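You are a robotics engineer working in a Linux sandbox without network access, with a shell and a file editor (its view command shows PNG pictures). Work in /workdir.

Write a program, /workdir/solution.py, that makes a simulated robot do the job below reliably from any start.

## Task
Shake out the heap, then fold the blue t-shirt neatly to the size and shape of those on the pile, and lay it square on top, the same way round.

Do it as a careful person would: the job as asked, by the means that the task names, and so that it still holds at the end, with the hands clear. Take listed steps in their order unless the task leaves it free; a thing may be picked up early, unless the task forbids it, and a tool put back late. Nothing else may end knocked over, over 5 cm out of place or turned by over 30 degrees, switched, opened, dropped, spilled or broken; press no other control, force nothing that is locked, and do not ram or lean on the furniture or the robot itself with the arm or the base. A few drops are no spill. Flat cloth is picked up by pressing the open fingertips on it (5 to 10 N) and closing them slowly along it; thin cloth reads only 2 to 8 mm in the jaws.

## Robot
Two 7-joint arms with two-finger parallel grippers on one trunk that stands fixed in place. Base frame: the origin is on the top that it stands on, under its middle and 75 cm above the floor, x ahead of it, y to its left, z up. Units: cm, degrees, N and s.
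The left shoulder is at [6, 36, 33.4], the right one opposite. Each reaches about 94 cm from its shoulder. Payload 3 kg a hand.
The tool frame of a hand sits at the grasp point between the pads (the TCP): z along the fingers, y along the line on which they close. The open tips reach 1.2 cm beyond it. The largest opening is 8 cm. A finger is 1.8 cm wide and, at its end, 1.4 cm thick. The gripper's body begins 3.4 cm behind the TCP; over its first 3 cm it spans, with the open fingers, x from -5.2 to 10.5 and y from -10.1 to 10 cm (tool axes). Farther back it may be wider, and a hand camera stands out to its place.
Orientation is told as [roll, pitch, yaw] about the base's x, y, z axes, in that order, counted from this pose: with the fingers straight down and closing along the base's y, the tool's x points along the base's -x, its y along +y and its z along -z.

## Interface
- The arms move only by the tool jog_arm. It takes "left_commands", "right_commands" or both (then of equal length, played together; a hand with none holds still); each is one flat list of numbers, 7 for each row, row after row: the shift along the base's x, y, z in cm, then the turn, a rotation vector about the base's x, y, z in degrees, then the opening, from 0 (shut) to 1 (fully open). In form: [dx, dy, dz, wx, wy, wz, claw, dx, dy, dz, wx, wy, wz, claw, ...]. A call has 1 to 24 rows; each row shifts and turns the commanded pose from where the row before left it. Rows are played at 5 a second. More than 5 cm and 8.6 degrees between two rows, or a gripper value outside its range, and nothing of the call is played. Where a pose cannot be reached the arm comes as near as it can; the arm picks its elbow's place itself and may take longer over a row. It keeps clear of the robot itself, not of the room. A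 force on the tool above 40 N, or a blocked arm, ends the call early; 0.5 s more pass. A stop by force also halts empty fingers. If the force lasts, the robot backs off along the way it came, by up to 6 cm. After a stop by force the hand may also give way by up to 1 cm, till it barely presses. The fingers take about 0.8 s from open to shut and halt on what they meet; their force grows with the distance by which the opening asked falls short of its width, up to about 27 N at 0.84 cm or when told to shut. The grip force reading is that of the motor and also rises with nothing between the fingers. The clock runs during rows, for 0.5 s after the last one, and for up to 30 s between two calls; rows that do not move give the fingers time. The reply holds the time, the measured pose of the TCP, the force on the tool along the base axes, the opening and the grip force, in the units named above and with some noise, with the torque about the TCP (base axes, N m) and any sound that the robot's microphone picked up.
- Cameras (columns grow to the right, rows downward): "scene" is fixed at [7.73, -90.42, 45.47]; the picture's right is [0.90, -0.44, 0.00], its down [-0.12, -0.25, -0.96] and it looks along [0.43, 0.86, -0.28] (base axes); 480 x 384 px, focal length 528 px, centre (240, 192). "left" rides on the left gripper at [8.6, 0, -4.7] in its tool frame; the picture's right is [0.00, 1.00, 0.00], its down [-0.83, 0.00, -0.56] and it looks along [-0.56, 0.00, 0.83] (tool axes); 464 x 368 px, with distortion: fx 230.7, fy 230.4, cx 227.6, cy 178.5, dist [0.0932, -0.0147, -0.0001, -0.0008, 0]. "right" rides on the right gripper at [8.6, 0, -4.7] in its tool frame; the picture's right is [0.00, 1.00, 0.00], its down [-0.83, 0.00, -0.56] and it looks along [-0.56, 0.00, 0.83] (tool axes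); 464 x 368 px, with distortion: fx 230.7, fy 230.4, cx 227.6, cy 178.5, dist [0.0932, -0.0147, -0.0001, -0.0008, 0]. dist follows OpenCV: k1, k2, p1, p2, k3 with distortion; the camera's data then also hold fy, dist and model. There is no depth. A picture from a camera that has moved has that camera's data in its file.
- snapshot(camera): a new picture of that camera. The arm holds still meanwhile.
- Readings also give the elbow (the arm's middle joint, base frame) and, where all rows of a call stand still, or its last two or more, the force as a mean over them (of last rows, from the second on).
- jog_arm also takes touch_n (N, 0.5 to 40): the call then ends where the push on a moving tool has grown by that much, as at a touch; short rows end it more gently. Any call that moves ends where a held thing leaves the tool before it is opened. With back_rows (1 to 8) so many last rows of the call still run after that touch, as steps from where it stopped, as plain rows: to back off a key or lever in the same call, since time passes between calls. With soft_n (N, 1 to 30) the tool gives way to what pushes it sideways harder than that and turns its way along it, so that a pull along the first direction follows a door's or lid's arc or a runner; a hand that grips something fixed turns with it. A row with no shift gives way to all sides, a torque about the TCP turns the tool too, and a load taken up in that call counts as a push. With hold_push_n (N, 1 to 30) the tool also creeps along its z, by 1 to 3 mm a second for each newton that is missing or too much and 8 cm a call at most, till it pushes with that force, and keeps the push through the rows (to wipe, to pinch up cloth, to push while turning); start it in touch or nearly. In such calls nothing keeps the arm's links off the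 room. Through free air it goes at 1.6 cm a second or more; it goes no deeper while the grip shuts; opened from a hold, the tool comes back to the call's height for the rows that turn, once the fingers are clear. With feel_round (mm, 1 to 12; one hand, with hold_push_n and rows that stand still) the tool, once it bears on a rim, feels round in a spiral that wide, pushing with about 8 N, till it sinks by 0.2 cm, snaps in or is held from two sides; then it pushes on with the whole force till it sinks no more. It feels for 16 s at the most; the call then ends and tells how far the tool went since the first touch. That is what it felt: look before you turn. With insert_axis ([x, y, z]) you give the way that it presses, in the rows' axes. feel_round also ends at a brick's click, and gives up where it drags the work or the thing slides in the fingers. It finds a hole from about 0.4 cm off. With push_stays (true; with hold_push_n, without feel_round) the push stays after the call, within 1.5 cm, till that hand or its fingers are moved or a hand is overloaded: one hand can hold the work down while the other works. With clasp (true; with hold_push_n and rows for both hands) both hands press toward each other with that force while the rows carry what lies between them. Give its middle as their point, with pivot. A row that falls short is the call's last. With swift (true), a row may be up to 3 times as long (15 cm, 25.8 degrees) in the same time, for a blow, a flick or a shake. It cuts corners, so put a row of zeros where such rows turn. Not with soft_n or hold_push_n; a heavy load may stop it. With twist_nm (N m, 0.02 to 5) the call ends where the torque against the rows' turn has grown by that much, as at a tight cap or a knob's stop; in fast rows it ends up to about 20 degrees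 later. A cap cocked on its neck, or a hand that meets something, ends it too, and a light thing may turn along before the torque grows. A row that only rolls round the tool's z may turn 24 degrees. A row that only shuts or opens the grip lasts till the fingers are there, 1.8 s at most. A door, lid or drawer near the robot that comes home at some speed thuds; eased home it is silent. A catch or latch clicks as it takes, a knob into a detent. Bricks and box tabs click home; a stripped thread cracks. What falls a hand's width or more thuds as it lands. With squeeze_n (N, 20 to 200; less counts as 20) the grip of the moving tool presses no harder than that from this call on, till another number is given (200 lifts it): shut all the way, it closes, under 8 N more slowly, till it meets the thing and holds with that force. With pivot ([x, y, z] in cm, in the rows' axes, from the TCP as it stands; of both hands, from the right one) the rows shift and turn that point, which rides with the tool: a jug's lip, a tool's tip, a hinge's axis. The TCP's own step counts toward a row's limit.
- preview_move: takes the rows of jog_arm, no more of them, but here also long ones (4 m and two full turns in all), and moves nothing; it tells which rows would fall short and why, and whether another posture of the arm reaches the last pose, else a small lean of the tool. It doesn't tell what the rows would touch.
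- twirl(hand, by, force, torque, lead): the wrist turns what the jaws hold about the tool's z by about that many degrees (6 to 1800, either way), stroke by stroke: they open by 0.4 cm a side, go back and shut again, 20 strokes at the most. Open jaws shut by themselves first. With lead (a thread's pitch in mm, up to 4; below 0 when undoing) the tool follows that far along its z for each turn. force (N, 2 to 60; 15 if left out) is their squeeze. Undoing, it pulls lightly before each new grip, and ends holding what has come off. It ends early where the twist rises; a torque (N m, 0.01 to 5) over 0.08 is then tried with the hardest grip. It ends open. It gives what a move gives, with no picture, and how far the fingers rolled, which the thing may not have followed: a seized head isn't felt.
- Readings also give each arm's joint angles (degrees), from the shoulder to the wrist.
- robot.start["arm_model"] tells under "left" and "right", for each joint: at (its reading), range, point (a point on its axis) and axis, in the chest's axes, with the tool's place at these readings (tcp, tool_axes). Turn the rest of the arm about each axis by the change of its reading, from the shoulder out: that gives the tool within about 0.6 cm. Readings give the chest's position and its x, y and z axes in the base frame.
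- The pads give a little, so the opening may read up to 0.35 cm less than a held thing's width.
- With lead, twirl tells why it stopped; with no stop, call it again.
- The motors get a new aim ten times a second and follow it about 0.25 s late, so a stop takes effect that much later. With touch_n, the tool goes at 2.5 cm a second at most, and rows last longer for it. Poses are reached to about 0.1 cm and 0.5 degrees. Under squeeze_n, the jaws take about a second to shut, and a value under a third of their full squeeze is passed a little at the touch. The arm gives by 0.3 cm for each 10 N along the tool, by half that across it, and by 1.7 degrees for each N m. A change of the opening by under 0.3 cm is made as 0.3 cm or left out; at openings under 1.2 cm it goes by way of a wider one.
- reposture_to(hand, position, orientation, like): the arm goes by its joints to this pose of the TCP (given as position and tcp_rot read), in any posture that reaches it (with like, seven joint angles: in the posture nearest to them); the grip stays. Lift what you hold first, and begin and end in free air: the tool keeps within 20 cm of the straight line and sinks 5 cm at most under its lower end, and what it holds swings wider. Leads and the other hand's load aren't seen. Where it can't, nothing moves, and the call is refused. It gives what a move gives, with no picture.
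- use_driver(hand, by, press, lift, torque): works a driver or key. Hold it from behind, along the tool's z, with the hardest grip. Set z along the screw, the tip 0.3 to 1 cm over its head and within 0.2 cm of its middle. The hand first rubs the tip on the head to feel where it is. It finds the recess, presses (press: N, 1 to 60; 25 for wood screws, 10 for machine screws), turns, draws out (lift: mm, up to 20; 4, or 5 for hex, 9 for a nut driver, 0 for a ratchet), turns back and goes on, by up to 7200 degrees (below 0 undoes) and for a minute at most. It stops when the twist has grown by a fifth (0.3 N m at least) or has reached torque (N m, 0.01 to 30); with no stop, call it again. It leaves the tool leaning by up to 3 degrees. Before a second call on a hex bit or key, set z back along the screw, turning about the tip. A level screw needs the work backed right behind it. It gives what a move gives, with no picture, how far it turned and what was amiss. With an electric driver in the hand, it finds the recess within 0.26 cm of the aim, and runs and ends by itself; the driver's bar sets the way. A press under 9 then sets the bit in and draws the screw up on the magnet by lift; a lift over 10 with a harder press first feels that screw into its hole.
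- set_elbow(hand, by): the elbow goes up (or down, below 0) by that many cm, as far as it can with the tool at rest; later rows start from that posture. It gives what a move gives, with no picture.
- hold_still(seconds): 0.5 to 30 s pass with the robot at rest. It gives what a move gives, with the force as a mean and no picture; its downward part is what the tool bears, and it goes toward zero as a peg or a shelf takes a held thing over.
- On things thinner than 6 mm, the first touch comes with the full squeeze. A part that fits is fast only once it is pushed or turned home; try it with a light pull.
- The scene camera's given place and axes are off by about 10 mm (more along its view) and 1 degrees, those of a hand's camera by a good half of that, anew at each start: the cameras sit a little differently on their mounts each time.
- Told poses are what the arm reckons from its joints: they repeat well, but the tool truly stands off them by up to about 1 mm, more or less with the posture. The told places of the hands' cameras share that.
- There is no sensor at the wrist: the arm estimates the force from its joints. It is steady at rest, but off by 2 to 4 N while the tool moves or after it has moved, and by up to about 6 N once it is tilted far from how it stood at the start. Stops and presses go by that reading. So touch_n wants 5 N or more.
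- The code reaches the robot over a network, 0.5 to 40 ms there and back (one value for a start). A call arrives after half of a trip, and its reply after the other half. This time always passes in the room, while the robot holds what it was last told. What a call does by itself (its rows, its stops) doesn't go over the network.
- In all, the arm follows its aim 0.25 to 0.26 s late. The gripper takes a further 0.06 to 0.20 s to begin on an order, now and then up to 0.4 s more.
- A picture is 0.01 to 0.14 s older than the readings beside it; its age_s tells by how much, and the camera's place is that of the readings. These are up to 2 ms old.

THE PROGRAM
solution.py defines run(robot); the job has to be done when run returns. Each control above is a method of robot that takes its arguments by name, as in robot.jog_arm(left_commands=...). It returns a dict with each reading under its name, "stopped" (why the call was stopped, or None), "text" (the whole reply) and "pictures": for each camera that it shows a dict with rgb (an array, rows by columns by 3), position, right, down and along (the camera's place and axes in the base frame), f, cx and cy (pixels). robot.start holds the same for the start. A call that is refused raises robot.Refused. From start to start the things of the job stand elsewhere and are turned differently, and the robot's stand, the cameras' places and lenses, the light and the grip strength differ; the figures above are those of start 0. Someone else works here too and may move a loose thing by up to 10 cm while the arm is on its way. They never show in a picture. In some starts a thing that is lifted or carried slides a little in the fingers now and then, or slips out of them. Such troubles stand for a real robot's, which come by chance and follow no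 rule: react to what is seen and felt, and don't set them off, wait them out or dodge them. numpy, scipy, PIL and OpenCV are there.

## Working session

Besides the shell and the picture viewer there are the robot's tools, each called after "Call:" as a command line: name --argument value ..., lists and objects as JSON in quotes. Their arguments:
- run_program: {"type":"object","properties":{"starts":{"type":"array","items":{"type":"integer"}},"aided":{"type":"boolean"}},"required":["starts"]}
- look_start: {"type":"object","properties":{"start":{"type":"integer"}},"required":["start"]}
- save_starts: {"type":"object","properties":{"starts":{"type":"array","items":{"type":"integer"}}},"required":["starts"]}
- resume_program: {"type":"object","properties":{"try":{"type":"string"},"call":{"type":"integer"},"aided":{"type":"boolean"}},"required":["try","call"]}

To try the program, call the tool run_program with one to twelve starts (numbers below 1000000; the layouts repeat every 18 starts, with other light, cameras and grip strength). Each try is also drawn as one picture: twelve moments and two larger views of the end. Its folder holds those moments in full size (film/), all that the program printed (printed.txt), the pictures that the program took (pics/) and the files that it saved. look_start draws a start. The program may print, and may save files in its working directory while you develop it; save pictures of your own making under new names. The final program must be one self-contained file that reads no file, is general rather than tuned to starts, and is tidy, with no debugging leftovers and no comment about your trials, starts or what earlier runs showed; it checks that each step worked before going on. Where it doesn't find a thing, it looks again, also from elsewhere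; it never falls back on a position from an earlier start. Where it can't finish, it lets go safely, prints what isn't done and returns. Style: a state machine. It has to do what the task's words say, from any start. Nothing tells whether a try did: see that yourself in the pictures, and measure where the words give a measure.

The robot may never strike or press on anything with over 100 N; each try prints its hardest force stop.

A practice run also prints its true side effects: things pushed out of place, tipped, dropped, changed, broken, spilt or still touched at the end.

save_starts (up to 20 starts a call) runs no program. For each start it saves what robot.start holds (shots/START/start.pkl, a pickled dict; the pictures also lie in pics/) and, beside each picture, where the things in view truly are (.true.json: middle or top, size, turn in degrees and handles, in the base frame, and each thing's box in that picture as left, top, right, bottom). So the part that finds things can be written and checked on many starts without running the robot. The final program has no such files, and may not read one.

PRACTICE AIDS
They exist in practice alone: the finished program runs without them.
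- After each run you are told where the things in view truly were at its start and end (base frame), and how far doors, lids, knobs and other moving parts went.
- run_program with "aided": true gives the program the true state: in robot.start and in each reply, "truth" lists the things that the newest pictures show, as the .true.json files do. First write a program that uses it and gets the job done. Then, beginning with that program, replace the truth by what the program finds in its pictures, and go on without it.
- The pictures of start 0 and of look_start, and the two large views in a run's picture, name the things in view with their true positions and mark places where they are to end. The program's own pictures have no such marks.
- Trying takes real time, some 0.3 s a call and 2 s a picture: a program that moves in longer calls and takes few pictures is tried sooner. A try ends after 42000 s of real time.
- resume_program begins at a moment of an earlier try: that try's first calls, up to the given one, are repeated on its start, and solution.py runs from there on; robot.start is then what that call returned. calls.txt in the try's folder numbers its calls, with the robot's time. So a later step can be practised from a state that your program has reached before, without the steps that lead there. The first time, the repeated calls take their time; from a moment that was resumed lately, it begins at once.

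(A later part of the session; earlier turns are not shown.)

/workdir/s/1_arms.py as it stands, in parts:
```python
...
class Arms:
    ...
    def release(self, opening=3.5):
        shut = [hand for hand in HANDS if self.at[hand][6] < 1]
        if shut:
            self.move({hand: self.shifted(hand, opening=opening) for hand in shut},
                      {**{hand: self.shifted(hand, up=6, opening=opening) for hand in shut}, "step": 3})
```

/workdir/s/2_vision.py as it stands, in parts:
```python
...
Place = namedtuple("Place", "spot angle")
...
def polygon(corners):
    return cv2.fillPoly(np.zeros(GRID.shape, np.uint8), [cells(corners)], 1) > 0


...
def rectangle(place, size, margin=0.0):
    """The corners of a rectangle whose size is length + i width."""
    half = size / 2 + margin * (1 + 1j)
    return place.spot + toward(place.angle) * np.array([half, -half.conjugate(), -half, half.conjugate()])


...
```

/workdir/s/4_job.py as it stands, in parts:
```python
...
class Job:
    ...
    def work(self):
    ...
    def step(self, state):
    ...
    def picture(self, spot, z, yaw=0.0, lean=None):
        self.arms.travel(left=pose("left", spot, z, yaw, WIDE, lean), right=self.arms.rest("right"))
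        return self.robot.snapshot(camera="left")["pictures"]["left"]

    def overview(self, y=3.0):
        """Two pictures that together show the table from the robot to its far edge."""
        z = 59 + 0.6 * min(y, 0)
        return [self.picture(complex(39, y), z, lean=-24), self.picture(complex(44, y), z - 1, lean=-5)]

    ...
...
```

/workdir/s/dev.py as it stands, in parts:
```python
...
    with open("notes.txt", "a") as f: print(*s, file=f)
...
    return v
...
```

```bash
        top = np.all([plan.cloth | ~plan.seen for plan in plans], axis=0) & (np.abs(GRID - emblem) < 30)
        front = Front(blobs(top, 300)[0], found)
        length = EMBLEM_DROP + front.length - front.local(found.spot).real
        self.size = complex(length, front.packet()[1].imag)
        self.pile_print = Place(EMBLEM_DROP - length / 2, 0.0)
        self.home = self.pile = Place(found.spot - toward(found.angle) * self.pile_print.spot, found.angle)
        self.shirt = self.beside_pile(pictures[:2], 2)
        return self.make_room

    def make_room(self):
        """Slides the pile aside where it lies in the way of the spread shirt."""
        self.resume = self.make_room
        gap = clearance(polygon(WORK_AREA))
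        if gap[polygon(rectangle(self.pile, self.size))].min() > 0:
            return self.assess
        overhang = clearance(self.table)

        def bother(place):
            corners = rectangle(place, self.size)
            rim = np.linspace(corners, np.roll(corners, 1), 6)
            return (100 * max(0, 3 - sample(gap, rim).min()) + 3 * sample(overhang, corners).max()
                    + abs(place.spot - self.pile.spot) + 3 * max(0, place.spot.real - 72)
                    + 0.2 * abs(place.angle - self.pile.angle) + 0.1 * abs(place.angle))

        places = [Place(self.pile.spot + complex(x, y), self.pile.angle * keep)
                  for x in range(-16, 9, 2) for y in range(0, 50, 2) for keep in (1, 0.7, 0.4, 0)]
        self.slide_pile(min(places, key=bother), 4 + 2.5j, 8)
        return self.assess

    # Deciding what the shirt needs

    def assess(self):
        self.resume = self.assess
        self.find_shirt(1.5 if self.done[-1:] == ["fold_bottom"] else 0.6)
        if "shake" not in self.done:
            return self.shake
        return self.next_fold() or self.next_by_hem() or self.next_spread() or self.shake

    def in_a_row(self, *names):
        return len(list(itertools.takewhile(lambda name: name in names, reversed(self.done))))

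    def next_fold(self):
        """The next state for a shirt that lies face up, smooth and straight."""
        if not self.shirt.print:
            return None
        front = self.front = Front(self.shirt.mask, self.shirt.print)
        if not front.collar_shows() or abs(heading(front.axis)) > 15:
            return None
        folded = {side: front.folded(side) for side in (1, -1)}
        if all(folded.values()) and front.length < self.size.real + 4:
            return self.fetch_pile
        if abs(front.length - SHIRT_LENGTH) > 4:
            return None
        half = self.size.imag / 2
        lines, hem = {}, {}
        for side in folded:
            lines[side], stray = front.edge_line(side, 7 if folded[side] else 38, front.length - 4)
            hem[side] = lines[side](front.length) - side * (half - 0.5 if folded[side] else HEM_WIDTH / 2)
            if stray > 2:
                return None
        if abs(hem[1] - hem[-1]) > 5:
            return None
        if all(folded.values()):
            level = self.size.real + 1.2
            slope = (lines[1][1] + lines[-1][1]) / 2
            self.grips = share_out(*(front.spot(complex(level - side * slope * half, lines[side](level) - side * 2))
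                                     for side in folded))
            return self.grips and self.fold_bottom
        side = -1 if folded[1] else 1
        at_shoulder = side * (half - 0.4) + (lines[-side](6) + side * half) / 2 * folded[-side]
        at_hem = side * (half - 0.5) + (hem[1] + hem[-1]) / 2
        far = "left" if side > 0 else "right"
        self.grips = {far: front.spot(complex(front.bottom(at_hem) - 2, at_hem)),
                      OTHER[far]: front.spot(complex(6, at_shoulder))}
        return self.fold_side if all(reaches(*grip) for grip in self.grips.items()) else None

    def next_by_hem(self):
        """The next state for a shirt whose hem lies free."""
        hem = self.shirt.hem()
        if not hem or self.in_a_row("lay_flat", "turn_over", "trouble") >= 6:
            return None
        along = unit(hem[1] - hem[0])
        self.grips = share_out(hem[0] + along * (1.5 + 2j), hem[1] + along * (-1.5 + 2j))
        chest_shows = self.shirt.cover(np.mean(hem), along, (-8, 8), (35, 57)) > 0.98
        return self.grips and (self.turn_over if chest_shows and not self.shirt.print else self.lay_flat)

    def next_spread(self):
        """The next state for a shirt that has two far corners to be spread by."""
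        if self.in_a_row("shake") >= 2:
            corners = self.shirt.ends()
            if abs(corners[0] - corners[1]) < 62:
                return None
        elif 0 < self.in_a_row("spread") < 5:
            lowest = self.shirt.tip(1)
            held = [self.shirt.tip(toward(angle)) for angle in (125, -125)]
            corners = lowest, max(held, key=lambda corner: abs(corner - lowest))
        else:
            return None
        self.grips = share_out(*map(self.shirt.grip, corners))
        return self.grips and self.spread

    # Opening the shirt out

    def shake(self):
        """Lifts the shirt clear by one hand, shakes it and trails it out, which bares its lowest corner."""
        arms, shirt = self.arms, self.shirt
        middle = shirt.spots.mean()
        corners = sorted(shirt.corners, key=lambda corner: -abs(corner - middle))
        if self.done[-1:] == ["shake"]:
            corners.insert(0, min(shirt.ends(), key=np.real))
        heaped = abs(corners[0] - middle) < 20
        options = [(hand, corner) for corner in corners for hand in ("right", "left")
                   if reaches(hand, shirt.grip(corner))]
        if not options:
            raise GiveUp("the shirt is out of reach")
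        hand, corner = options[2 * (self.in_a_row("trouble") // 2) % len(options)]
        spot = shirt.grip(corner)
        arms.pinch({hand: (spot, jaw_yaw(hand, spot, shirt.inward(corner)))}, 5, 1.2 if heaped else 0.7)
        above = 48 + 4j * SIDE[hand]
        shakes = [(above + 5 * way, 82 + 4 * way) for way in (-1, 1, -1, 1)]
        arms.lead({hand: [((spot + above) / 2, 40), (above, 84), *shakes]}, [10, 10, 14, 14, 14, 14])
        self.trail(hand)
        self.done.append("shake")
        return self.assess

    def trail(self, hand):
        tail, head = 24 - 17j * SIDE[hand], 82 + 27j * SIDE[hand]
        self.arms.lead({hand: [(tail, 80), (tail, 74), (head - 4 * unit(head - tail), 7), (head, 3.5)]}, [7, 2, 8, 4])
        self.arms.release(5)

    def spread(self):
        """Holds the shirt taut by two corners and lays it down toward the robot."""
        arms = self.arms
        arms.pinch_pair(self.grips, opening=5, thickness=0.7)
        middle, course, length = arms.line()
        length = min(length - 2, 68)
        arms.carry((middle, course, length, 18, 8), (complex(60, SPREAD_Y), 90, length, 60, 10))
        length = arms.tauten(78)
        arms.carry((complex(84, SPREAD_Y), 90, length, 57, 8), (complex(84, SPREAD_Y), 90, length, 50, 2.5),
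                   (complex(41, SPREAD_Y), 90, length, 7, 7), (complex(36, SPREAD_Y), 90, length, 3.5, 4))
        arms.release(5)
        self.done.append("spread")
        return self.assess

    def lay_flat(self):
        """Lets the shirt hang by its hem and lays it out with the collar toward the robot."""
        arms = self.arms
        arms.pinch_pair(self.grips)
        middle, course, length = arms.line()
        arms.carry(((middle + 45) / 2, (course + 90) / 2, length, 35, 10), (34, 90, length, 69, 10))
        if length < HEM_WIDTH - 4:
            length = arms.tauten(HEM_WIDTH - 2)
        arms.carry((17, 90, length, 68, 5), (17, 90, length, 63, 2), (71, 90, length, 7, 7), (77, 90, length, 2.5, 4))
        arms.release()
        self.done.append("lay_flat")
        return self.assess

    def turn_over(self):
        """Sets the hem down end on to the robot, so that the hands can change corners."""
        arms = self.arms
        arms.pinch_pair(self.grips)
        middle, course, length = arms.line()
        arms.carry(((middle + 48) / 2, course, length, 35, 10), (48 - 6j, 110, length, 62, 10),
                   (48 - 12j, 175, length, 58, 8), (48 - 12j, 180, length, 28, 8),
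                   (48 + 8j, 180, length, 6, 6), (48 + 11j, 180, length, 3, 3))
        self.grips = {hand: arms.spot(OTHER[hand]) for hand in HANDS}
        arms.release()
        arms.travel(**{hand: arms.rest(hand) for hand in HANDS})
        self.done.append("turn_over")
        return self.lay_flat

    # Folding

    def peel(self, inward, lifts, stretch):
        """Folds under what lies beyond the held line.

        The line is lifted inward until the flap hangs, and is laid back where it was, on the flap.
        lifts: how far inward and how high, by hand.
        """
        arms = self.arms
        _, course, length = arms.line()
        along = toward(course)
        stops = {}
        for hand, (far, high) in lifts.items():
            start = arms.spot(hand) + SIDE[hand] * along * stretch / 2
            low = arms.height(hand) + 0.6
            stops[hand] = [(start + inward * by, height) for by, height in
                           ((0.4 * far, 0.7 * high), (far, high), (far - 1, high - 0.5), (3, low + 1.3), (0.5, low))]
        higher = max(HANDS, key=lambda hand: lifts[hand][1])
        for leg, ((spot, height), (other, other_height)) in enumerate(zip(stops[higher], stops[OTHER[higher]])):
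            aside = ((spot - other) / along).imag
            ahead = math.sqrt((length + stretch) ** 2 - aside ** 2 - (height - other_height) ** 2)
            stops[higher][leg] = other + along * complex(SIDE[higher] * ahead, aside), height
        arms.lead(stops, [6, 6, 0.4, 4.5, 2])
        arms.release()

    def fold_side(self):
        far = max(HANDS, key=lambda hand: self.grips[hand].real)
        self.arms.pinch_pair(self.grips)
        self.peel(-1j * SIDE[far] * self.front.axis, {far: (16, 14), OTHER[far]: (28, 25.5)}, 1.5)
        self.done.append("fold_side")
        return self.assess

    def fold_bottom(self):
        self.arms.pinch_pair(self.grips, thickness=0.8)
        self.peel(1j * toward(self.arms.line()[1]), dict.fromkeys(HANDS, (33, 32)), 0.5)
        self.done.append("fold_bottom")
        return self.assess

    # Laying the shirt on the pile

    def slide_pile(self, goal, leeway, turn, bare=True):
        """Slides the pile until it is within a leeway (along + i across) and a turn of the goal."""
        in_the_way = ~self.table & (GRID.real < 50) & (clearance(self.table) > 2)
        if bare and self.shirt:
            in_the_way |= self.shirt.mask
        room, footing = clearance(in_the_way), clearance(~self.table)
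        for _ in range(9):
            miss = (self.pile.spot - goal.spot) / toward(goal.angle)
            if abs(miss.real) < leeway.real and abs(miss.imag) < leeway.imag and abs(self.pile.angle - goal.angle) < turn:
                return True
            move = next_move(self.pile, goal, self.size + 1 + 0.8j, room, footing, bare)
            if move is None:
                break
            if isinstance(move, Push):
                self.push_pile(move)
            else:
                self.drag_pile(move)
            self.find_pile()
        return False

    def push_pile(self, push):
        arms = self.arms
        hand = "left" if push.within_reach("left") else "right"
        yaw = jaw_yaw(hand, *push.fingers(0.5))

        def at(part, back=0.0):
            spot, facing = push.fingers(part)
            return pose(hand, spot - back * facing, arms.table_z + PUSH_HEIGHT, yaw + push.swing * (part - 0.5),
                        WIDE, PUSH_LEAN * facing)

        arms.travel(**{hand: raised(at(0, 3), 13), OTHER[hand]: arms.rest(OTHER[hand])})
        arms.move({hand: raised(at(0, 3), 5), "step": 4}, {hand: at(0, 3), "step": 1.7}, {hand: at(0), "step": 1.5})
        self.pile = push.place(0.5)
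        arms.move(*({hand: at(part)} for part in np.linspace(0, 1, 2 + int(push.length / 3))[1:]))
        self.pile = push.place(1)
        arms.move({hand: at(1, 3), "step": 2})

    def drag_pile(self, place):
        arms = self.arms
        on_top = pose("left", self.pile.spot, arms.table_z + PILE_HEIGHT + FINGERTIP + 0.6,
                      azimuth("left", self.pile.spot), WIDE)
        arms.travel(left=raised(on_top, 8), right=arms.rest("right"))
        arms.move({"left": on_top, "step": 2.5})
        arms.move({"left": arms.shifted("left"), "rows": 6},
                  {"left": arms.shifted("left", place.spot - self.pile.spot), "step": 1.5}, hold_push_n=12)
        self.pile = place

    def fetch_pile(self):
        """Brings the pile in line beyond the folded shirt, where both hands reach across it."""
        packet, size, _ = self.front.packet()
        untouched = self.pile is self.home
        self.find_pile()
        if untouched:
            self.home = self.pile
        gap = 3.5
        self.slide_pile(Place(packet.spot + toward(packet.angle) * ((size.real + self.size.real) / 2 + gap),
                              packet.angle), 1.5 + 2.5j, 5)
        return self.draw

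    def draw(self):
        """Takes the folded shirt by the corners of its lower fold and draws it onto the pile."""
        arms = self.arms
        self.find_shirt(1.5)
        if not self.shirt.print:
            return self.make_room
        packet, size, _ = Front(self.shirt.mask, self.shirt.print).packet()
        corner = size / 2 - (3 + 2.5j)
        arms.pinch_pair({"left": packet.spot + toward(packet.angle) * corner,
                         "right": packet.spot + toward(packet.angle) * corner.conjugate()}, opening=5, thickness=1)
        self.resume = self.inspect
        middle, course, length = arms.line()
        axis, square, length = toward(self.pile.angle), self.pile.angle + 90, length + 0.5
        end = self.pile.spot + axis * (corner.real + 0.3)
        arms.carry((middle + axis, course, length, 11, 3), (middle + 10 * axis, course, length, 12, 3),
                   (end - 12 * axis, square, length, 10, 3.5), (end - 3 * axis, square, length, 9, 3.5),
                   (end, square, length, 7, 2), floor=PILE_HEIGHT)
        arms.release(4.5)
        self.done.append("draw")
        return self.inspect

    def inspect(self):
        """Checks that the shirt lies square on the pile."""
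        height = PILE_HEIGHT + 1.5
        plan = self.plan(self.overview(), height)
        found = plan.print_near(self.pile.spot, 12)
        if not found:
            raise GiveUp("the shirt does not lie square on the pile")
        self.pile_height = height
        self.pile_print = Place((found.spot - self.pile.spot) / toward(self.pile.angle), found.angle - self.pile.angle)
        self.undone = "the shirt is on the pile, but the pile is not back in its place"
        return self.return_pile

    def return_pile(self):
        self.resume = self.return_pile
        if not self.slide_pile(self.home, 2 + 2j, 6, bare=False):
            raise GiveUp("the pile cannot be slid there")
        self.arms.travel(**{hand: self.arms.rest(hand) for hand in HANDS})
        return None

    # After trouble

    def recover(self):
        """Lays down what is still held, lets go and takes the job up again."""
        arms = self.arms
        holding = [hand for hand in HANDS if arms.holds(hand)]
        if holding and self.in_a_row("trouble") < 3:
            if len(holding) == 1 and arms.height(holding[0]) > 30:
                hand = holding[0]
                arms.travel(**{OTHER[hand]: arms.rest(OTHER[hand])})
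                arms.lead({hand: [(48 + 4j * SIDE[hand], 82)]}, [9])
                self.trail(hand)
                self.done += ["shake", "shake"]
            else:
                arms.lead({hand: [(arms.spot(hand), min(arms.height(hand), 8))] for hand in holding}, [4])
        arms.release(5)
        return self.resume

    def wind_up(self):
        """Lets go and takes the hands clear."""
        try:
            self.arms.release(5)
            self.arms.travel(**{hand: self.arms.rest(hand) for hand in HANDS})
        except Trouble as trouble:
            print(f"The hands could not be taken clear ({trouble}).")


def run(robot):
    Job(robot).work()
E
cat > s/dev.py <<'E'


# ======== development wrapper
import pickle, time, traceback, base64, zlib
def _note(*s):
    with open("notes.txt", "a") as f: print(*s, file=f)
def _r(v, n=1):
    if isinstance(v, dict): return {k: _r(x, n) for k, x in v.items()}
    if isinstance(v, (tuple, list, np.ndarray)) and np.ndim(v) != 0 if not isinstance(v, (tuple, list)) else True: return [_r(x, n) for x in v]
    if isinstance(v, (complex, np.complexfloating)): return (round(float(v.real), n), round(float(v.imag), n))
    if isinstance(v, (float, np.floating, np.ndarray)): return round(float(v), n) if n else int(round(float(v)))
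    return v
class Spy:
    def __init__(s, robot, n0=0):
        s.r = robot; s.start = robot.start; s.Refused = robot.Refused; s.n = n0; s.log = []; s.t = robot.start["time_s"]; s.state = ""; s.truth = None
    def __getattr__(s, name):
        def call(**kw):
            t1 = time.time()
            try: rep = getattr(s.r, name)(**kw)
            except s.Refused as e:
                s.n += 1; _note("  #%d %s REFUSED %s" % (s.n, name, str(e)[:200])); raise
            s.n += 1
            if name == "snapshot":
                pic = dict(rep["pictures"][kw["camera"]]); pic["rgb"] = cv2.imencode(".png", pic["rgb"])[1]
                s.log.append(dict(n=s.n, state=s.state, cam=kw["camera"], pic=pic, truth=rep.get("truth")))
                s.truth = rep.get("truth"); o = ""
                for t in s.truth or []:
                    if t["name"] == "blue t-shirt": o += " shirt %s" % [t.get(k) for k in ("own_corners", "neck", "lies_open")]
                    elif t["name"].startswith("folded"): o += " slab %s %s" % (t["centre"], t["yaw"])
                _note("  #%d snap%s" % (s.n, o.replace(", ", ",")))
            elif "time_s" in rep:
                hs = [h for h in HANDS if h + "_commands" in kw or kw.get("hand") == h]
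                rows = max([len(kw.get(h + "_commands", [])) // 7 for h in HANDS])
                txt = rep.get("text", ""); i = txt.find("short")
                _note(("  #%d %s n=%d%s dt=%.1f t=%.0f re=%.0f " % (s.n, name[:3], rows, "".join(k[0].upper() for k in kw if k in ("swift", "hold_push_n", "touch_n")), rep["time_s"] - s.t, rep["time_s"], time.time() - t1) + " ".join(
                    "%s%s%s F=%s o=%.2f q=%s" % (h[0], _r(rep[h + "_position"]), _r(rep[h + "_tcp_rot"], 0), _r(rep[h + "_force"], 0), rep[h + "_opening"], _r(rep[h + "_joint angles"], 0)) for h in hs)).replace(", ", ",") + (" STOP " + rep["stopped"][:110] if rep["stopped"] else "") + (" SHORT " + txt[max(0, i - 80):i + 160].replace("\n", " ") if i >= 0 else ""))
                s.t = rep["time_s"]
            return rep
        return call
class Halt(Exception): pass
class Dev(Job):
    stop = staticmethod(lambda job, name: False)
    def memory(s):
        m = {k: v for k, v in s.__dict__.items() if k not in ("robot", "arms", "shirt", "front", "resume", "stop", "home", "pile", "pile_print")}
        m.update(table_z=s.arms.table_z, places={k: getattr(s, k) and tuple(getattr(s, k)) for k in ("home", "pile", "pile_print")}, same=s.home is s.pile)
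        return zlib.compress(pickle.dumps(m))
    def recall(s, blob):
        m = pickle.loads(zlib.decompress(blob)); s.arms.table_z = m.pop("table_z")
        for k, v in m.pop("places").items(): setattr(s, k, v and Place(*v))
        if m.pop("same"): s.home = s.pile
        s.__dict__.update(m)
    def step(s, state):
        name = s.robot.state = state.__name__
        _note("STATE %s after #%d t=%.0f grips=%s pile=%s" % (name, s.robot.n, s.robot.t, _r(s.grips) if name not in ("assess", "recover") else "", _r(s.pile)))
        s.robot.log.append(dict(n=s.robot.n, enter=name, memory=s.memory()))
        if s.stop(s, name): raise Halt()
        def spied():
            try: return state()
            except Trouble as e:
                _note("TROUBLE", name, str(e)[:150]); raise
        spied.__name__ = name
        return Job.step(s, spied)
    def push_pile(s, p):
        _note("PUSH", _r(s.pile), "->", _r(p.place(1)), "slant %.2f off %.1f" % (p.slant, p.offset)); Job.push_pile(s, p)
    def drag_pile(s, p):
        _note("DRAG", _r(s.pile), "->", _r(p)); Job.drag_pile(s, p)
    def go(s, state):
        while state: state = s.step(state)
MEMORY = None; CALL0 = 0
def main(job): job.work()
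def run(robot):
    spy = Spy(robot, CALL0); job = Dev(spy)
    if MEMORY: job.recall(base64.b64decode(MEMORY))
    try: main(job)
    except Halt: pass
    except Exception:
        _note(traceback.format_exc()); print("EXCEPTION", traceback.format_exc()[-200:])
    finally:
        _note("END t=%.0f home=%s pile=%s size=%s zt=%.2f mount=%s" % (spy.t, _r(job.home), _r(job.pile), _r(job.size), job.arms.table_z, _r(job.mount, 2)))
        print("t=%.0f" % spy.t, " ".join(job.done)); pickle.dump(spy.log, open("log.pkl", "wb"))
E
cat > tools/mk.py <<'E'
#!/usr/bin/env python3
"""mk.py [test.py] [run_dir:call]  -> solution.py ; 'final' builds without wrapper"""
import sys,pickle,base64,glob
src=''.join(open(f).read() for f in sorted(glob.glob('/workdir/s/[1-9]_*.py')))
open('/workdir/s/core.py','w').write(src)
a=sys.argv[1:]
if a!=['final']:
    src+=open('/workdir/s/dev.py').read()
    open('/workdir/s/coredev.py','w').write(src)
    for x in a:
        if ':' in x:
            d,n=x.split(':'); L=pickle.load(open(f'/workdir/runs/{d}/log.pkl','rb'))
            e=[l for l in L if 'enter' in l and l['n']<=int(n)][-1]; print('memory of',e['enter'],e['n'])
            src+=f"MEMORY={base64.b64encode(e['memory'])!r}; CALL0={n}\n"
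        else: src+=open('/workdir/s/'+x).read()
open('/workdir/solution.py','w').write(src)
E
chmod +x tools/mk.py
cat > s/t1.py <<'E'
def main(job):
    job.stop=lambda j,n:n=="assess"
    try: job.work()
    except Halt: pass
    def peek():
        job.picture(job.pile.spot-18-12j,22,35)
    peek()
    job.shirt.mask=job.shirt.mask&(GRID.real<49)|polygon(rectangle(Place(30.5+0j,0),36.5+28j))
    y=3 if job.shirt.spots.real.max()<54 else max(3,job.shirt.spots.imag.max()+28)
    _note("DOCK",job.slide_pile(Place(70.5+1j*y,0),1.5+2.5j,5),_r(job.pile)); peek()
    _note("HOME",job.slide_pile(job.home,2+2j,6,bare=False),_r(job.pile)); peek()
E
tools/mk.py t1.py && time python3 tools/mock.py 9 && cut -c1-200 /tmp/mock/notes.txt | head -60
```

```text
EXCEPTION slide_pile
    self.find_pile()
    ~~~~~~~~~~~~~~^^
  File "/workdir/solution.py", line 718, in find_pile
    raise GiveUp("the pile is not to be seen")
<run_path>.GiveUp: the pile is not to be seen

t=139 
STATE survey after #0 t=0 grips=None pile=None
  #1 jog n=3S dt=1.1 t=1 re=0 l[39.0,3.0,59.0][0,24,0] F=[0,0,0] o=8.00 q=[34,27,4,82,-2,71,39] r[39.0,-45.0,40.0][0,0,20] F=[0,0,0] o=8.00 q=[-8,-44,-20,160,-16,63,-15]
  #2 snap shirt [[[45.9,-39.9,0.3],[35.0,-39.9,0.0],[47.6,-28.2,1.0],[41.8,-45.9,0.0]],[26.8,-32.4,0.3],0.12]
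  #3 jog n=1S dt=0.7 t=2 re=0 l[44.0,3.0,58.0][0,5,0] F=[0,0,0] o=8.00 q=[34,27,4,82,-2,71,39] r[39.0,-45.0,40.0][0,0,20] F=[0,0,0] o=8.00 q=[-8,-44,-20,160,-16,63,-15]
  #4 snap shirt [[[45.9,-39.9,0.3],[35.0,-39.9,0.0],[47.6,-28.2,1.0],[41.8,-45.9,0.0]],[26.8,-32.4,0.3],0.12]
  #5 jog n=4S dt=1.3 t=3 re=0 l[39.0,45.0,59.0][0,24,0] F=[0,0,0] o=8.00 q=[34,27,4,82,-2,71,39] r[39.0,-45.0,40.0][0,0,20] F=[0,0,0] o=8.00 q=[-8,-44,-20,160,-16,63,-15]
  #6 snap shirt [[[45.9,-39.9,0.3],[35.0,-39.9,0.0],[47.6,-28.2,1.0],[41.8,-45.9,0.0]],[26.8,-32.4,0.3],0.12]
  #7 jog n=1S dt=0.7 t=4 re=0 l[44.0,45.0,58.0][0,5,0] F=[0,0,0] o=8.00 q=[34,27,4,82,-2,71,39] r[39.0,-45.0,40.0][0,0,20] F=[0,0,0] o=8.00 q=[-8,-44,-20,160,-16,63,-15]
  #8 snap shirt [[[45.9,-39.9,0.3],[35.0,-39.9,0.0],[47.6,-28.2,1.0],[41.8,-45.9,0.0]],[26.8,-32.4,0.3],0.12]
  #9 jog n=6S dt=1.7 t=6 re=0 l[53.7,-3.2,12.0][0,0,0] F=[0,0,0] o=8.00 q=[34,27,4,82,-2,71,39]
  #10 jog n=3 dt=1.1 t=7 re=0 l[53.7,-3.2,4.0][0,0,0] F=[0,0,0] o=8.00 q=[34,27,4,82,-2,71,39]
  #11 jog n=15T dt=3.5 t=10 re=0 l[53.7,-3.2,1.0][0,0,0] F=[0,0,0] o=8.00 q=[34,27,4,82,-2,71,39] STOP touch
  #12 jog n=7S dt=1.9 t=12 re=0 l[81.9,30.9,34.0][3,-1,-83] F=[0,0,0] o=8.00 q=[34,27,4,82,-2,71,39] r[39.0,-45.0,40.0][0,0,20] F=[0,0,0] o=8.00 q=[-8,-44,-20,160,-16,63,-15]
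  #13 snap shirt [[[45.9,-39.9,0.3],[35.0,-39.9,0.0],[47.6,-28.2,1.0],[41.8,-45.9,0.0]],[26.8,-32.4,0.3],0.12]
  #14 jog n=4S dt=1.3 t=13 re=0 l[76.7,25.8,34.0][0,0,-8] F=[0,0,0] o=8.00 q=[34,27,4,82,-2,71,39] r[39.0,-45.0,40.0][0,0,20] F=[0,0,0] o=8.00 q=[-8,-44,-20,160,-16,63,-15]
  #15 snap shirt [[[45.9,-39.9,0.3],[35.0,-39.9,0.0],[47.6,-28.2,1.0],[41.8,-45.9,0.0]],[26.8,-32.4,0.3],0.12]
  #16 jog n=4S dt=1.3 t=15 re=0 l[80.2,19.4,34.0][-3,-1,67] F=[0,0,0] o=8.00 q=[34,27,4,82,-2,71,39] r[39.0,-45.0,40.0][0,0,20] F=[0,0,0] o=8.00 q=[-8,-44,-20,160,-16,63,-15]
  #17 snap shirt [[[45.9,-39.9,0.3],[35.0,-39.9,0.0],[47.6,-28.2,1.0],[41.8,-45.9,0.0]],[26.8,-32.4,0.3],0.12]
STATE make_room after #17 t=15 grips=None pile=[(81.9, 25.6), -27.6]
DRAG [(81.9, 25.6), -27.6] -> [(68.9, 33.1), -27.6]
  #18 jog n=4S dt=1.3 t=16 re=0 l[81.9,25.6,13.5][0,0,-8] F=[0,0,0] o=8.00 q=[34,27,4,82,-2,71,39] r[39.0,-45.0,40.0][0,0,20] F=[0,0,0] o=8.00 q=[-8,-44,-20,160,-16,63,-15]
  #19 jog n=4 dt=1.3 t=17 re=0 l[81.9,25.6,5.5][0,0,-8] F=[0,0,0] o=8.00 q=[34,27,4,82,-2,71,39]
  #20 jog n=16H dt=3.7 t=21 re=0 l[68.9,33.1,5.5][0,0,-8] F=[0,0,0] o=8.00 q=[34,27,4,82,-2,71,39]
  #21 jog n=6S dt=1.7 t=23 re=0 l[39.0,33.1,59.0][0,24,0] F=[0,0,0] o=8.00 q=[34,27,4,82,-2,71,39] r[39.0,-45.0,40.0][0,0,20] F=[0,0,0] o=8.00 q=[-8,-44,-20,160,-16,63,-15]
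  #22 snap shirt [[[45.9,-39.9,0.3],[35.0,-39.9,0.0],[47.6,-28.2,1.0],[41.8,-45.9,0.0]],[26.8,-32.4,0.3],0.12]
  #23 jog n=1S dt=0.7 t=23 re=0 l[44.0,33.1,58.0][0,5,0] F=[0,0,0] o=8.00 q=[34,27,4,82,-2,71,39] r[39.0,-45.0,40.0][0,0,20] F=[0,0,0] o=8.00 q=[-8,-44,-20,160,-16,63,-15]
  #24 snap shirt [[[45.9,-39.9,0.3],[35.0,-39.9,0.0],[47.6,-28.2,1.0],[41.8,-45.9,0.0]],[26.8,-32.4,0.3],0.12]
  #25 jog n=2S dt=0.9 t=24 re=0 l[39.0,21.1,59.0][0,24,0] F=[0,0,0] o=8.00 q=[34,27,4,82,-2,71,39] r[39.0,-45.0,40.0][0,0,20] F=[0,0,0] o=8.00 q=[-8,-44,-20,160,-16,63,-15]
  #26 snap shirt [[[45.9,-39.9,0.3],[35.0,-39.9,0.0],[47.6,-28.2,1.0],[41.8,-45.9,0.0]],[26.8,-32.4,0.3],0.12]
  #27 jog n=1S dt=0.7 t=25 re=0 l[44.0,21.1,58.0][0,5,0] F=[0,0,0] o=8.00 q=[34,27,4,82,-2,71,39] r[39.0,-45.0,40.0][0,0,20] F=[0,0,0] o=8.00 q=[-8,-44,-20,160,-16,63,-15]
  #28 snap shirt [[[45.9,-39.9,0.3],[35.0,-39.9,0.0],[47.6,-28.2,1.0],[41.8,-45.9,0.0]],[26.8,-32.4,0.3],0.12]
  #29 jog n=3S dt=1.1 t=26 re=0 l[39.0,45.1,59.0][0,24,0] F=[0,0,0] o=8.00 q=[34,27,4,82,-2,71,39] r[39.0,-45.0,40.0][0,0,20] F=[0,0,0] o=8.00 q=[-8,-44,-20,160,-16,63,-15]
  #30 snap shirt [[[45.9,-39.9,0.3],[35.0,-39.9,0.0],[47.6,-28.2,1.0],[41.8,-45.9,0.0]],[26.8,-32.4,0.3],0.12]
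  #31 jog n=1S dt=0.7 t=27 re=0 l[44.0,45.1,58.0][0,5,0] F=[0,0,0] o=8.00 q=[34,27,4,82,-2,71,39] r[39.0,-45.0,40.0][0,0,20] F=[0,0,0] o=8.00 q=[-8,-44,-20,160,-16,63,-15]
  #32 snap shirt [[[45.9,-39.9,0.3],[35.0,-39.9,0.0],[47.6,-28.2,1.0],[41.8,-45.9,0.0]],[26.8,-32.4,0.3],0.12]
DRAG [(81.8, 25.6), -27.7] -> [(68.8, 33.1), -27.7]
  #33 jog n=6S dt=1.7 t=28 re=0 l[81.8,25.6,13.5][0,0,-8] F=[0,0,0] o=8.00 q=[34,27,4,82,-2,71,39] r[39.0,-45.0,40.0][0,0,20] F=[0,0,0] o=8.00 q=[-8,-44,-20,160,-16,63,-15]
  #34 jog n=4 dt=1.3 t=30 re=0 l[81.8,25.6,5.5][0,0,-8] F=[0,0,0] o=8.00 q=[34,27,4,82,-2,71,39]
  #35 jog n=16H dt=3.7 t=33 re=0 l[68.8,33.1,5.5][0,0,-8] F=[0,0,0] o=8.00 q=[34,27,4,82,-2,71,39]
  #36 jog n=6S dt=1.7 t=35 re=0 l[39.0,33.1,59.0][0,24,0] F=[0,0,0] o=8.00 q=[34,27,4,82,-2,71,39] r[39.0,-45.0,40.0][0,0,20] F=[0,0,0] o=8.00 q=[-8,-44,-20,160,-16,63,-15]
  #37 snap shirt [[[45.9,-39.9,0.3],[35.0,-39.9,0.0],[47.6,-28.2,1.0],[41.8,-45.9,0.0]],[26.8,-32.4,0.3],0.12]
  #38 jog n=1S dt=0.7 t=36 re=0 l[44.0,33.1,58.0][0,5,0] F=[0,0,0] o=8.00 q=[34,27,4,82,-2,71,39] r[39.0,-45.0,40.0][0,0,20] F=[0,0,0] o=8.00 q=[-8,-44,-20,160,-16,63,-15]
  #39 snap shirt [[[45.9,-39.9,0.3],[35.0,-39.9,0.0],[47.6,-28.2,1.0],[41.8,-45.9,0.0]],[26.8,-32.4,0.3],0.12]
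  #40 jog n=2S dt=0.9 t=37 re=0 l[39.0,21.1,59.0][0,24,0] F=[0,0,0] o=8.00 q=[34,27,4,82,-2,71,39] r[39.0,-45.0,40.0][0,0,20] F=[0,0,0] o=8.00 q=[-8,-44,-20,160,-16,63,-15]
  #41 snap shirt [[[45.9,-39.9,0.3],[35.0,-39.9,0.0],[47.6,-28.2,1.0],[41.8,-45.9,0.0]],[26.8,-32.4,0.3],0.12]
  #42 jog n=1S dt=0.7 t=37 re=0 l[44.0,21.1,58.0][0,5,0] F=[0,0,0] o=8.00 q=[34,27,4,82,-2,71,39] r[39.0,-45.0,40.0][0,0,20] F=[0,0,0] o=8.00 q=[-8,-44,-20,160,-16,63,-15]
  #43 snap shirt [[[45.9,-39.9,0.3],[35.0,-39.9,0.0],[47.6,-28.2,1.0],[41.8,-45.9,0.0]],[26.8,-32.4,0.3],0.12]
  #44 jog n=3S dt=1.1 t=39 re=0 l[39.0,45.1,59.0][0,24,0] F=[0,0,0] o=8.00 q=[34,27,4,82,-2,71,39] r[39.0,-45.0,40.0][0,0,20] F=[0,0,0] o=8.00 q=[-8,-44,-20,160,-16,63,-15]
  #45 snap shirt [[[45.9,-39.9,0.3],[35.0,-39.9,0.0],[47.6,-28.2,1.0],[41.8,-45.9,0.0]],[26.8,-32.4,0.3],0.12]
  #46 jog n=1S dt=0.7 t=39 re=0 l[44.0,45.1,58.0][0,5,0] F=[0,0,0] o=8.00 q=[34,27,4,82,-2,71,39] r[39.0,-45.0,40.0][0,0,20] F=[0,0,0] o=8.00 q=[-8,-44,-20,160,-16,63,-15]
  #47 snap shirt [[[45.9,-39.9,0.3],[35.0,-39.9,0.0],[47.6,-28.2,1.0],[41.8,-45.9,0.0]],[26.8,-32.4,0.3],0.12]
DRAG [(81.9, 25.6), -27.6] -> [(68.9, 33.1), -27.6]
  #48 jog n=6S dt=1.7 t=41 re=0 l[81.9,25.6,13.5][0,0,-8] F=[0,0,0] o=8.00 q=[34,27,4,82,-2,71,39] r[39.0,-45.0,40.0][0,0,20] F=[0,0,0] o=8.00 q=[-8,-44,-20,160,-16,63,-15]
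  #49 jog n=4 dt=1.3 t=42 re=0 l[81.9,25.6,5.5][0,0,-8] F=[0,0,0] o=8.00 q=[34,27,4,82,-2,71,39]
  #50 jog n=16H dt=3.7 t=46 re=0 l[68.9,33.1,5.5][0,0,-8] F=[0,0,0] o=8.00 q=[34,27,4,82,-2,71,39]
  #51 jog n=6S dt=1.7 t=48 re=0 l[39.0,33.1,59.0][0,24,0] F=[0,0,0] o=8.00 q=[34,27,4,82,-2,71,39] r[39.0,-45.0,40.0][0,0,20] F=[0,0,0] o=8.00 q=[-8,-44,-20,160,-16,63,-15]
  #52 snap shirt [[[45.9,-39.9,0.3],[35.0,-39.9,0.0],[47.6,-28.2,1.0],[41.8,-45.9,0.0]],[26.8,-32.4,0.3],0.12]
  #53 jog n=1S dt=0.7 t=48 re=0 l[44.0,33.1,58.0][0,5,0] F=[0,0,0] o=8.00 q=[34,27,4,82,-2,71,39] r[39.0,-45.0,40.0][0,0,20] F=[0,0,0] o=8.00 q=[-8,-44,-20,160,-16,63,-15]
  #54 snap shirt [[[45.9,-39.9,0.3],[35.0,-39.9,0.0],[47.6,-28.2,1.0],[41.8,-45.9,0.0]],[26.8,-32.4,0.3],0.12]
  #55 jog n=2S dt=0.9 t=49 re=0 l[39.0,21.1,59.0][0,24,0] F=[0,0,0] o=8.00 q=[34,27,4,82,-2,71,39] r[39.0,-45.0,40.0][0,0,20] F=[0,0,0] o=8.00 q=[-8,-44,-20,160,-16,63,-15]
real	0m9.446s
user	0m8.661s
sys	0m0.984s
```

```bash
cd /workdir && cat > s/t1.py <<'E'
def dry(job):
    a=job.arms; a.check_hold=lambda h:None
    def st(f,l,r):
        job.grips={"left":l,"right":r}; job.step(f); a.release(); job.overview()
    class F: axis=1+0j
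    job.front=F
    st(job.turn_over,82+17j,82-28j); job.step(job.lay_flat); job.overview()
    st(job.fold_side,77+14j,18+14j); st(job.fold_side,18-14j,77-14j)
    st(job.fold_side,75+17j,16+17j); st(job.fold_side,16-17j,75-17j)
    st(job.fold_bottom,50+11.2j,50-11.2j); st(job.fold_bottom,47+13j,47-9j)
def main(job):
    job.stop=lambda j,n:n=="assess"
    try: job.work()
    except Halt: pass
    def peek():
        job.picture(job.pile.spot-18-12j,22,35)
    peek()
    if job.shirt.spots.imag.max()<-24.5: dry(job)
    job.shirt.mask=job.shirt.mask|polygon(rectangle(Place(30.5+0j,0),36.5+28j))
    y=0 if job.shirt.spots.real.max()<52 else max(0,job.shirt.spots.imag.max()+28)
    _note("DOCK",y,job.slide_pile(Place(70.5+1j*y,0),1.5+2.5j,5),_r(job.pile)); peek()
    _note("HOME",job.slide_pile(job.home,2+2j,6,bare=False),_r(job.pile)); peek()
E
tools/mk.py t1.py
```

```text
(no output)
```

Call:
run_program --starts '[37,38,39,40,41,42,44,45,47,48,51,53]' --aided true

```text
start 37: the program ran to its end; ended at 133 s after 104 calls; force stops 0; side effects: none; picture: runs/026_start37/film.png
truly, at the start (base frame, cm): blue t-shirt middle [49.2, -16.3, 4.1], its own corners (two of the hem, then the upper outer ends) [[58.2, -13.4, 0.1], [48.6, -18.4, -0.2], [54.1, -2.2, 0.8], [57.3, -20.6, -0.2]], the middle of its top edge [37.8, -15.7, 0.2], 12% lying open
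truly, at the end (base frame, cm): blue t-shirt middle [49.2, -16.3, 4.1], its own corners (two of the hem, then the upper outer ends) [[58.2, -13.4, 0.1], [48.6, -18.4, -0.2], [54.1, -2.2, 0.8], [57.3, -20.6, -0.2]], the middle of its top edge [37.8, -15.7, 0.2], 12% lying open; folded blue t-shirt middle [55.3, 66.1, 2.6], turned 96.0 degrees; folded blue t-shirt middle [54.5, 67.2, 0.6], turned 95.0 degrees
t=133

start 38: the program ran to its end; ended at 113 s after 89 calls; force stops 1, the hardest at 47 N; side effects: shirts was pushed out of place; shirt is still touched; picture: runs/026_start38/film.png
truly, at the start (base frame, cm): blue t-shirt middle [69.5, -29.2, 3.6], its own corners (two of the hem, then the upper outer ends) [[61.9, -34.7, -0.3], [69.5, -27.0, -0.6], [69.1, -44.1, 0.4], [60.5, -27.6, -0.6]], the middle of its top edge [80.6, -26.3, -0.3], 12% lying open
truly, at the end (base frame, cm): blue t-shirt middle [71.1, -33.4, 1.9], its own corners (two of the hem, then the upper outer ends) [[63.0, -41.2, -0.3], [70.8, -32.7, -0.6], [76.4, -48.8, 0.5], [60.4, -33.0, -0.6]], the middle of its top edge [82.6, -27.0, -0.4], 14% lying open; folded blue t-shirt middle [71.0, -10.3, 0.2], turned 93.0 degrees; folded blue t-shirt middle [70.7, -9.6, 2.2], turned 94.0 degrees
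EXCEPTION .reply["stopped"])
<run_path>.Trouble: stopped in row 2 (right hand): the force on the tool passed its limit at 47 N (the readings are from after the stop); the commanded pose is now the measured one

t=113

start 39: the program ran to its end; ended at 161 s after 122 calls; force stops 0; side effects: none; picture: runs/026_start39/film.png
truly, at the start (base frame, cm): blue t-shirt middle [53.1, -15.0, 3.7], its own corners (two of the hem, then the upper outer ends) [[62.0, -11.9, -0.2], [52.5, -17.1, -0.5], [57.7, -0.8, 0.5], [61.3, -19.1, -0.6]], the middle of its top edge [41.7, -14.6, -0.2], 12% lying open
truly, at the end (base frame, cm): blue t-shirt middle [53.1, -15.0, 3.7], its own corners (two of the hem, then the upper outer ends) [[62.0, -11.9, -0.2], [52.5, -17.1, -0.5], [57.7, -0.8, 0.5], [61.3, -19.1, -0.6]], the middle of its top edge [41.7, -14.6, -0.2], 12% lying open; folded blue t-shirt middle [56.5, 52.9, 2.3], turned 103.0 degrees; folded blue t-shirt middle [55.7, 53.3, 0.2], turned 103.0 degrees
t=161

start 40: the program ran to its end; ended at 135 s after 104 calls; force stops 0; side effects: none; picture: runs/026_start40/film.png
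truly, at the start (base frame, cm): blue t-shirt middle [50.7, -16.8, 5.3], its own corners (two of the hem, then the upper outer ends) [[59.6, -19.4, 0.1], [56.8, -18.0, 0.1], [58.7, -10.6, 2.5], [57.8, -11.5, 0.1]], the middle of its top edge [47.7, -16.3, 8.7], 10% lying open
truly, at the end (base frame, cm): blue t-shirt middle [50.7, -16.8, 5.3], its own corners (two of the hem, then the upper outer ends) [[59.6, -19.4, 0.1], [56.8, -18.0, 0.1], [58.7, -10.6, 2.5], [57.8, -11.5, 0.1]], the middle of its top edge [47.7, -16.3, 8.7], 10% lying open; folded blue t-shirt middle [58.9, 54.8, 2.9], turned 115.0 degrees; folded blue t-shirt middle [58.4, 55.2, 0.9], turned 114.0 degrees
t=135

start 41: the program ran to its end; ended at 129 s after 104 calls; force stops 0; side effects: none; picture: runs/026_start41/film.png
truly, at the start (base frame, cm): blue t-shirt middle [49.3, -17.3, 4.9], its own corners (two of the hem, then the upper outer ends) [[58.1, -20.0, -0.3], [55.3, -18.6, -0.3], [57.4, -11.2, 2.1], [56.4, -12.1, -0.4]], the middle of its top edge [46.3, -16.7, 8.3], 10% lying open
truly, at the end (base frame, cm): blue t-shirt middle [49.3, -17.3, 4.9], its own corners (two of the hem, then the upper outer ends) [[58.1, -20.0, -0.3], [55.3, -18.6, -0.3], [57.4, -11.2, 2.1], [56.4, -12.1, -0.4]], the middle of its top edge [46.3, -16.7, 8.3], 10% lying open; folded blue t-shirt middle [67.2, 61.0, 2.5], turned 87.0 degrees; folded blue t-shirt middle [66.8, 61.7, 0.4], turned 87.0 degrees
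t=129

start 42: the program ran to its end; ended at 159 s after 119 calls; force stops 0; side effects: shirts was pushed out of place; picture: runs/026_start42/film.png
truly, at the start (base frame, cm): blue t-shirt middle [41.2, -31.9, 4.9], its own corners (two of the hem, then the upper outer ends) [[48.5, -37.5, -0.3], [46.4, -35.2, -0.3], [50.9, -29.0, 2.1], [49.7, -29.5, -0.4]], the middle of its top edge [38.5, -30.3, 8.3], 10% lying open
truly, at the end (base frame, cm): blue t-shirt middle [41.2, -31.9, 4.9], its own corners (two of the hem, then the upper outer ends) [[48.5, -37.5, -0.3], [46.4, -35.2, -0.3], [50.9, -29.0, 2.1], [49.7, -29.5, -0.4]], the middle of its top edge [38.5, -30.3, 8.3], 10% lying open; folded blue t-shirt middle [76.9, 28.5, 2.5], turned 63.0 degrees; folded blue t-shirt middle [76.8, 28.6, 0.4], turned 61.0 degrees
t=159

start 44: the program ran to its end; ended at 66 s after 55 calls; force stops 0; side effects: none; picture: runs/026_start44/film.png
truly, at the start (base frame, cm): blue t-shirt middle [44.4, -24.8, 5.2], its own corners (two of the hem, then the upper outer ends) [[52.6, -28.8, 0.0], [50.1, -26.9, 0.0], [53.2, -19.9, 2.4], [52.1, -20.7, -0.1]], the middle of its top edge [41.4, -23.8, 8.6], 10% lying open
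truly, at the end (base frame, cm): blue t-shirt middle [44.4, -24.8, 5.2], its own corners (two of the hem, then the upper outer ends) [[52.6, -28.8, 0.0], [50.1, -26.9, 0.0], [53.2, -19.9, 2.4], [52.1, -20.7, -0.1]], the middle of its top edge [41.4, -23.8, 8.6], 10% lying open; folded blue t-shirt middle [69.3, 44.7, 2.8], turned 89.0 degrees; folded blue t-shirt middle [68.7, 45.2, 0.7], turned 87.0 degrees
t=66

start 45: the program ran to its end; ended at 229 s after 147 calls; force stops 3, the hardest at 40 N; side effects: none; picture: runs/026_start45/film.png
truly, at the start (base frame, cm): blue t-shirt middle [36.6, -38.3, 4.2], its own corners (two of the hem, then the upper outer ends) [[45.9, -39.9, 0.3], [35.1, -39.9, 0.0], [47.6, -28.2, 1.0], [41.8, -45.9, 0.0]], the middle of its top edge [26.8, -32.4, 0.3], 12% lying open
truly, at the end (base frame, cm): blue t-shirt middle [36.6, -38.3, 4.2], its own corners (two of the hem, then the upper outer ends) [[45.9, -39.9, 0.3], [35.1, -39.9, 0.0], [47.6, -28.2, 1.0], [41.8, -45.9, 0.0]], the middle of its top edge [26.8, -32.4, 0.3], 12% lying open; folded blue t-shirt middle [78.6, 27.7, 2.8], turned 56.0 degrees; folded blue t-shirt middle [78.6, 27.3, 0.8], turned 55.0 degrees
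t=229 turn_over lay_flat fold_side trouble fold_side fold_side trouble trouble

start 47: the program ran to its end; ended at 93 s after 71 calls; force stops 1, the hardest at 40 N; side effects: none; picture: runs/026_start47/film.png
truly, at the start (base frame, cm): blue t-shirt middle [36.4, -35.2, 5.1], its own corners (two of the hem, then the upper outer ends) [[43.4, -41.2, -0.1], [41.4, -38.8, -0.1], [46.2, -32.8, 2.3], [45.0, -33.3, -0.1]], the middle of its top edge [33.8, -33.5, 8.5], 10% lying open; folded blue t-shirt middle [77.2, 23.0, 2.7], turned 94.0 degrees; folded blue t-shirt middle [77.0, 23.9, 0.7], turned 91.0 degrees
truly, at the end (base frame, cm): blue t-shirt middle [36.4, -35.2, 5.1], its own corners (two of the hem, then the upper outer ends) [[43.4, -41.2, -0.1], [41.4, -38.8, -0.1], [46.2, -32.8, 2.3], [45.0, -33.3, -0.1]], the middle of its top edge [33.8, -33.5, 8.5], 10% lying open; folded blue t-shirt middle [76.7, 23.1, 2.7], turned 95.0 degrees; folded blue t-shirt middle [76.6, 23.8, 0.7], turned 94.0 degrees
t=93

start 48: the program ran to its end; ended at 34 s after 42 calls; force stops 0; side effects: none; picture: runs/026_start48/film.png
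truly, at the start (base frame, cm): blue t-shirt middle [41.3, -27.6, 4.3], its own corners (two of the hem, then the upper outer ends) [[31.9, -27.3, 0.4], [42.6, -25.8, 0.1], [31.8, -39.2, 1.1], [35.2, -20.8, 0.1]], the middle of its top edge [51.8, -32.1, 0.4], 12% lying open
truly, at the end (base frame, cm): blue t-shirt middle [41.3, -27.6, 4.3], its own corners (two of the hem, then the upper outer ends) [[31.9, -27.3, 0.4], [42.6, -25.8, 0.1], [31.8, -39.2, 1.1], [35.2, -20.8, 0.1]], the middle of its top edge [51.8, -32.1, 0.4], 12% lying open
Not done: the shirt is not folded and not on the pile (the step 'survey' did not succeed).
EXCEPTION main
    peek()
    ~~~~^^
  File "solution.py", line 1193, in peek
    job.picture(job.pile.spot-18-12j,22,35)
                ^^^^^^^^^^^^^
AttributeError: 'NoneType' object has no attribute 'spot'

t=34

start 51: the program ran to its end; ended at 94 s after 72 calls; force stops 0; side effects: none; picture: runs/026_start51/film.png
truly, at the start (base frame, cm): blue t-shirt middle [43.8, -24.6, 3.8], its own corners (two of the hem, then the upper outer ends) [[34.3, -25.0, -0.1], [45.0, -22.7, -0.4], [35.2, -36.8, 0.6], [37.1, -18.3, -0.4]], the middle of its top edge [54.6, -28.3, -0.1], 12% lying open
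truly, at the end (base frame, cm): blue t-shirt middle [43.8, -24.6, 3.8], its own corners (two of the hem, then the upper outer ends) [[34.3, -25.0, -0.1], [45.0, -22.7, -0.4], [35.2, -36.8, 0.6], [37.1, -18.3, -0.4]], the middle of its top edge [54.6, -28.3, -0.1], 12% lying open; folded blue t-shirt middle [73.9, 41.4, 2.4], turned 85.0 degrees; folded blue t-shirt middle [73.4, 42.1, 0.4], turned 84.0 degrees
t=94

start 53: the program ran to its end; ended at 42 s after 43 calls; force stops 0; side effects: none; picture: runs/026_start53/film.png
truly, at the start (base frame, cm): blue t-shirt middle [51.0, -20.7, 4.6], its own corners (two of the hem, then the upper outer ends) [[43.5, -15.4, -0.6], [45.7, -17.6, -0.6], [41.5, -24.1, 1.8], [42.7, -23.5, -0.6]], the middle of its top edge [53.8, -22.1, 8.0], 10% lying open
truly, at the end (base frame, cm): blue t-shirt middle [51.0, -20.7, 4.6], its own corners (two of the hem, then the upper outer ends) [[43.5, -15.4, -0.6], [45.7, -17.6, -0.6], [41.5, -24.1, 1.8], [42.7, -23.5, -0.6]], the middle of its top edge [53.8, -22.1, 8.0], 10% lying open
Not done: the shirt is not folded and not on the pile (the step 'survey' did not succeed).
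EXCEPTION main
    peek()
    ~~~~^^
  File "solution.py", line 1193, in peek
    job.picture(job.pile.spot-18-12j,22,35)
                ^^^^^^^^^^^^^
AttributeError: 'NoneType' object has no attribute 'spot'

t=42
```

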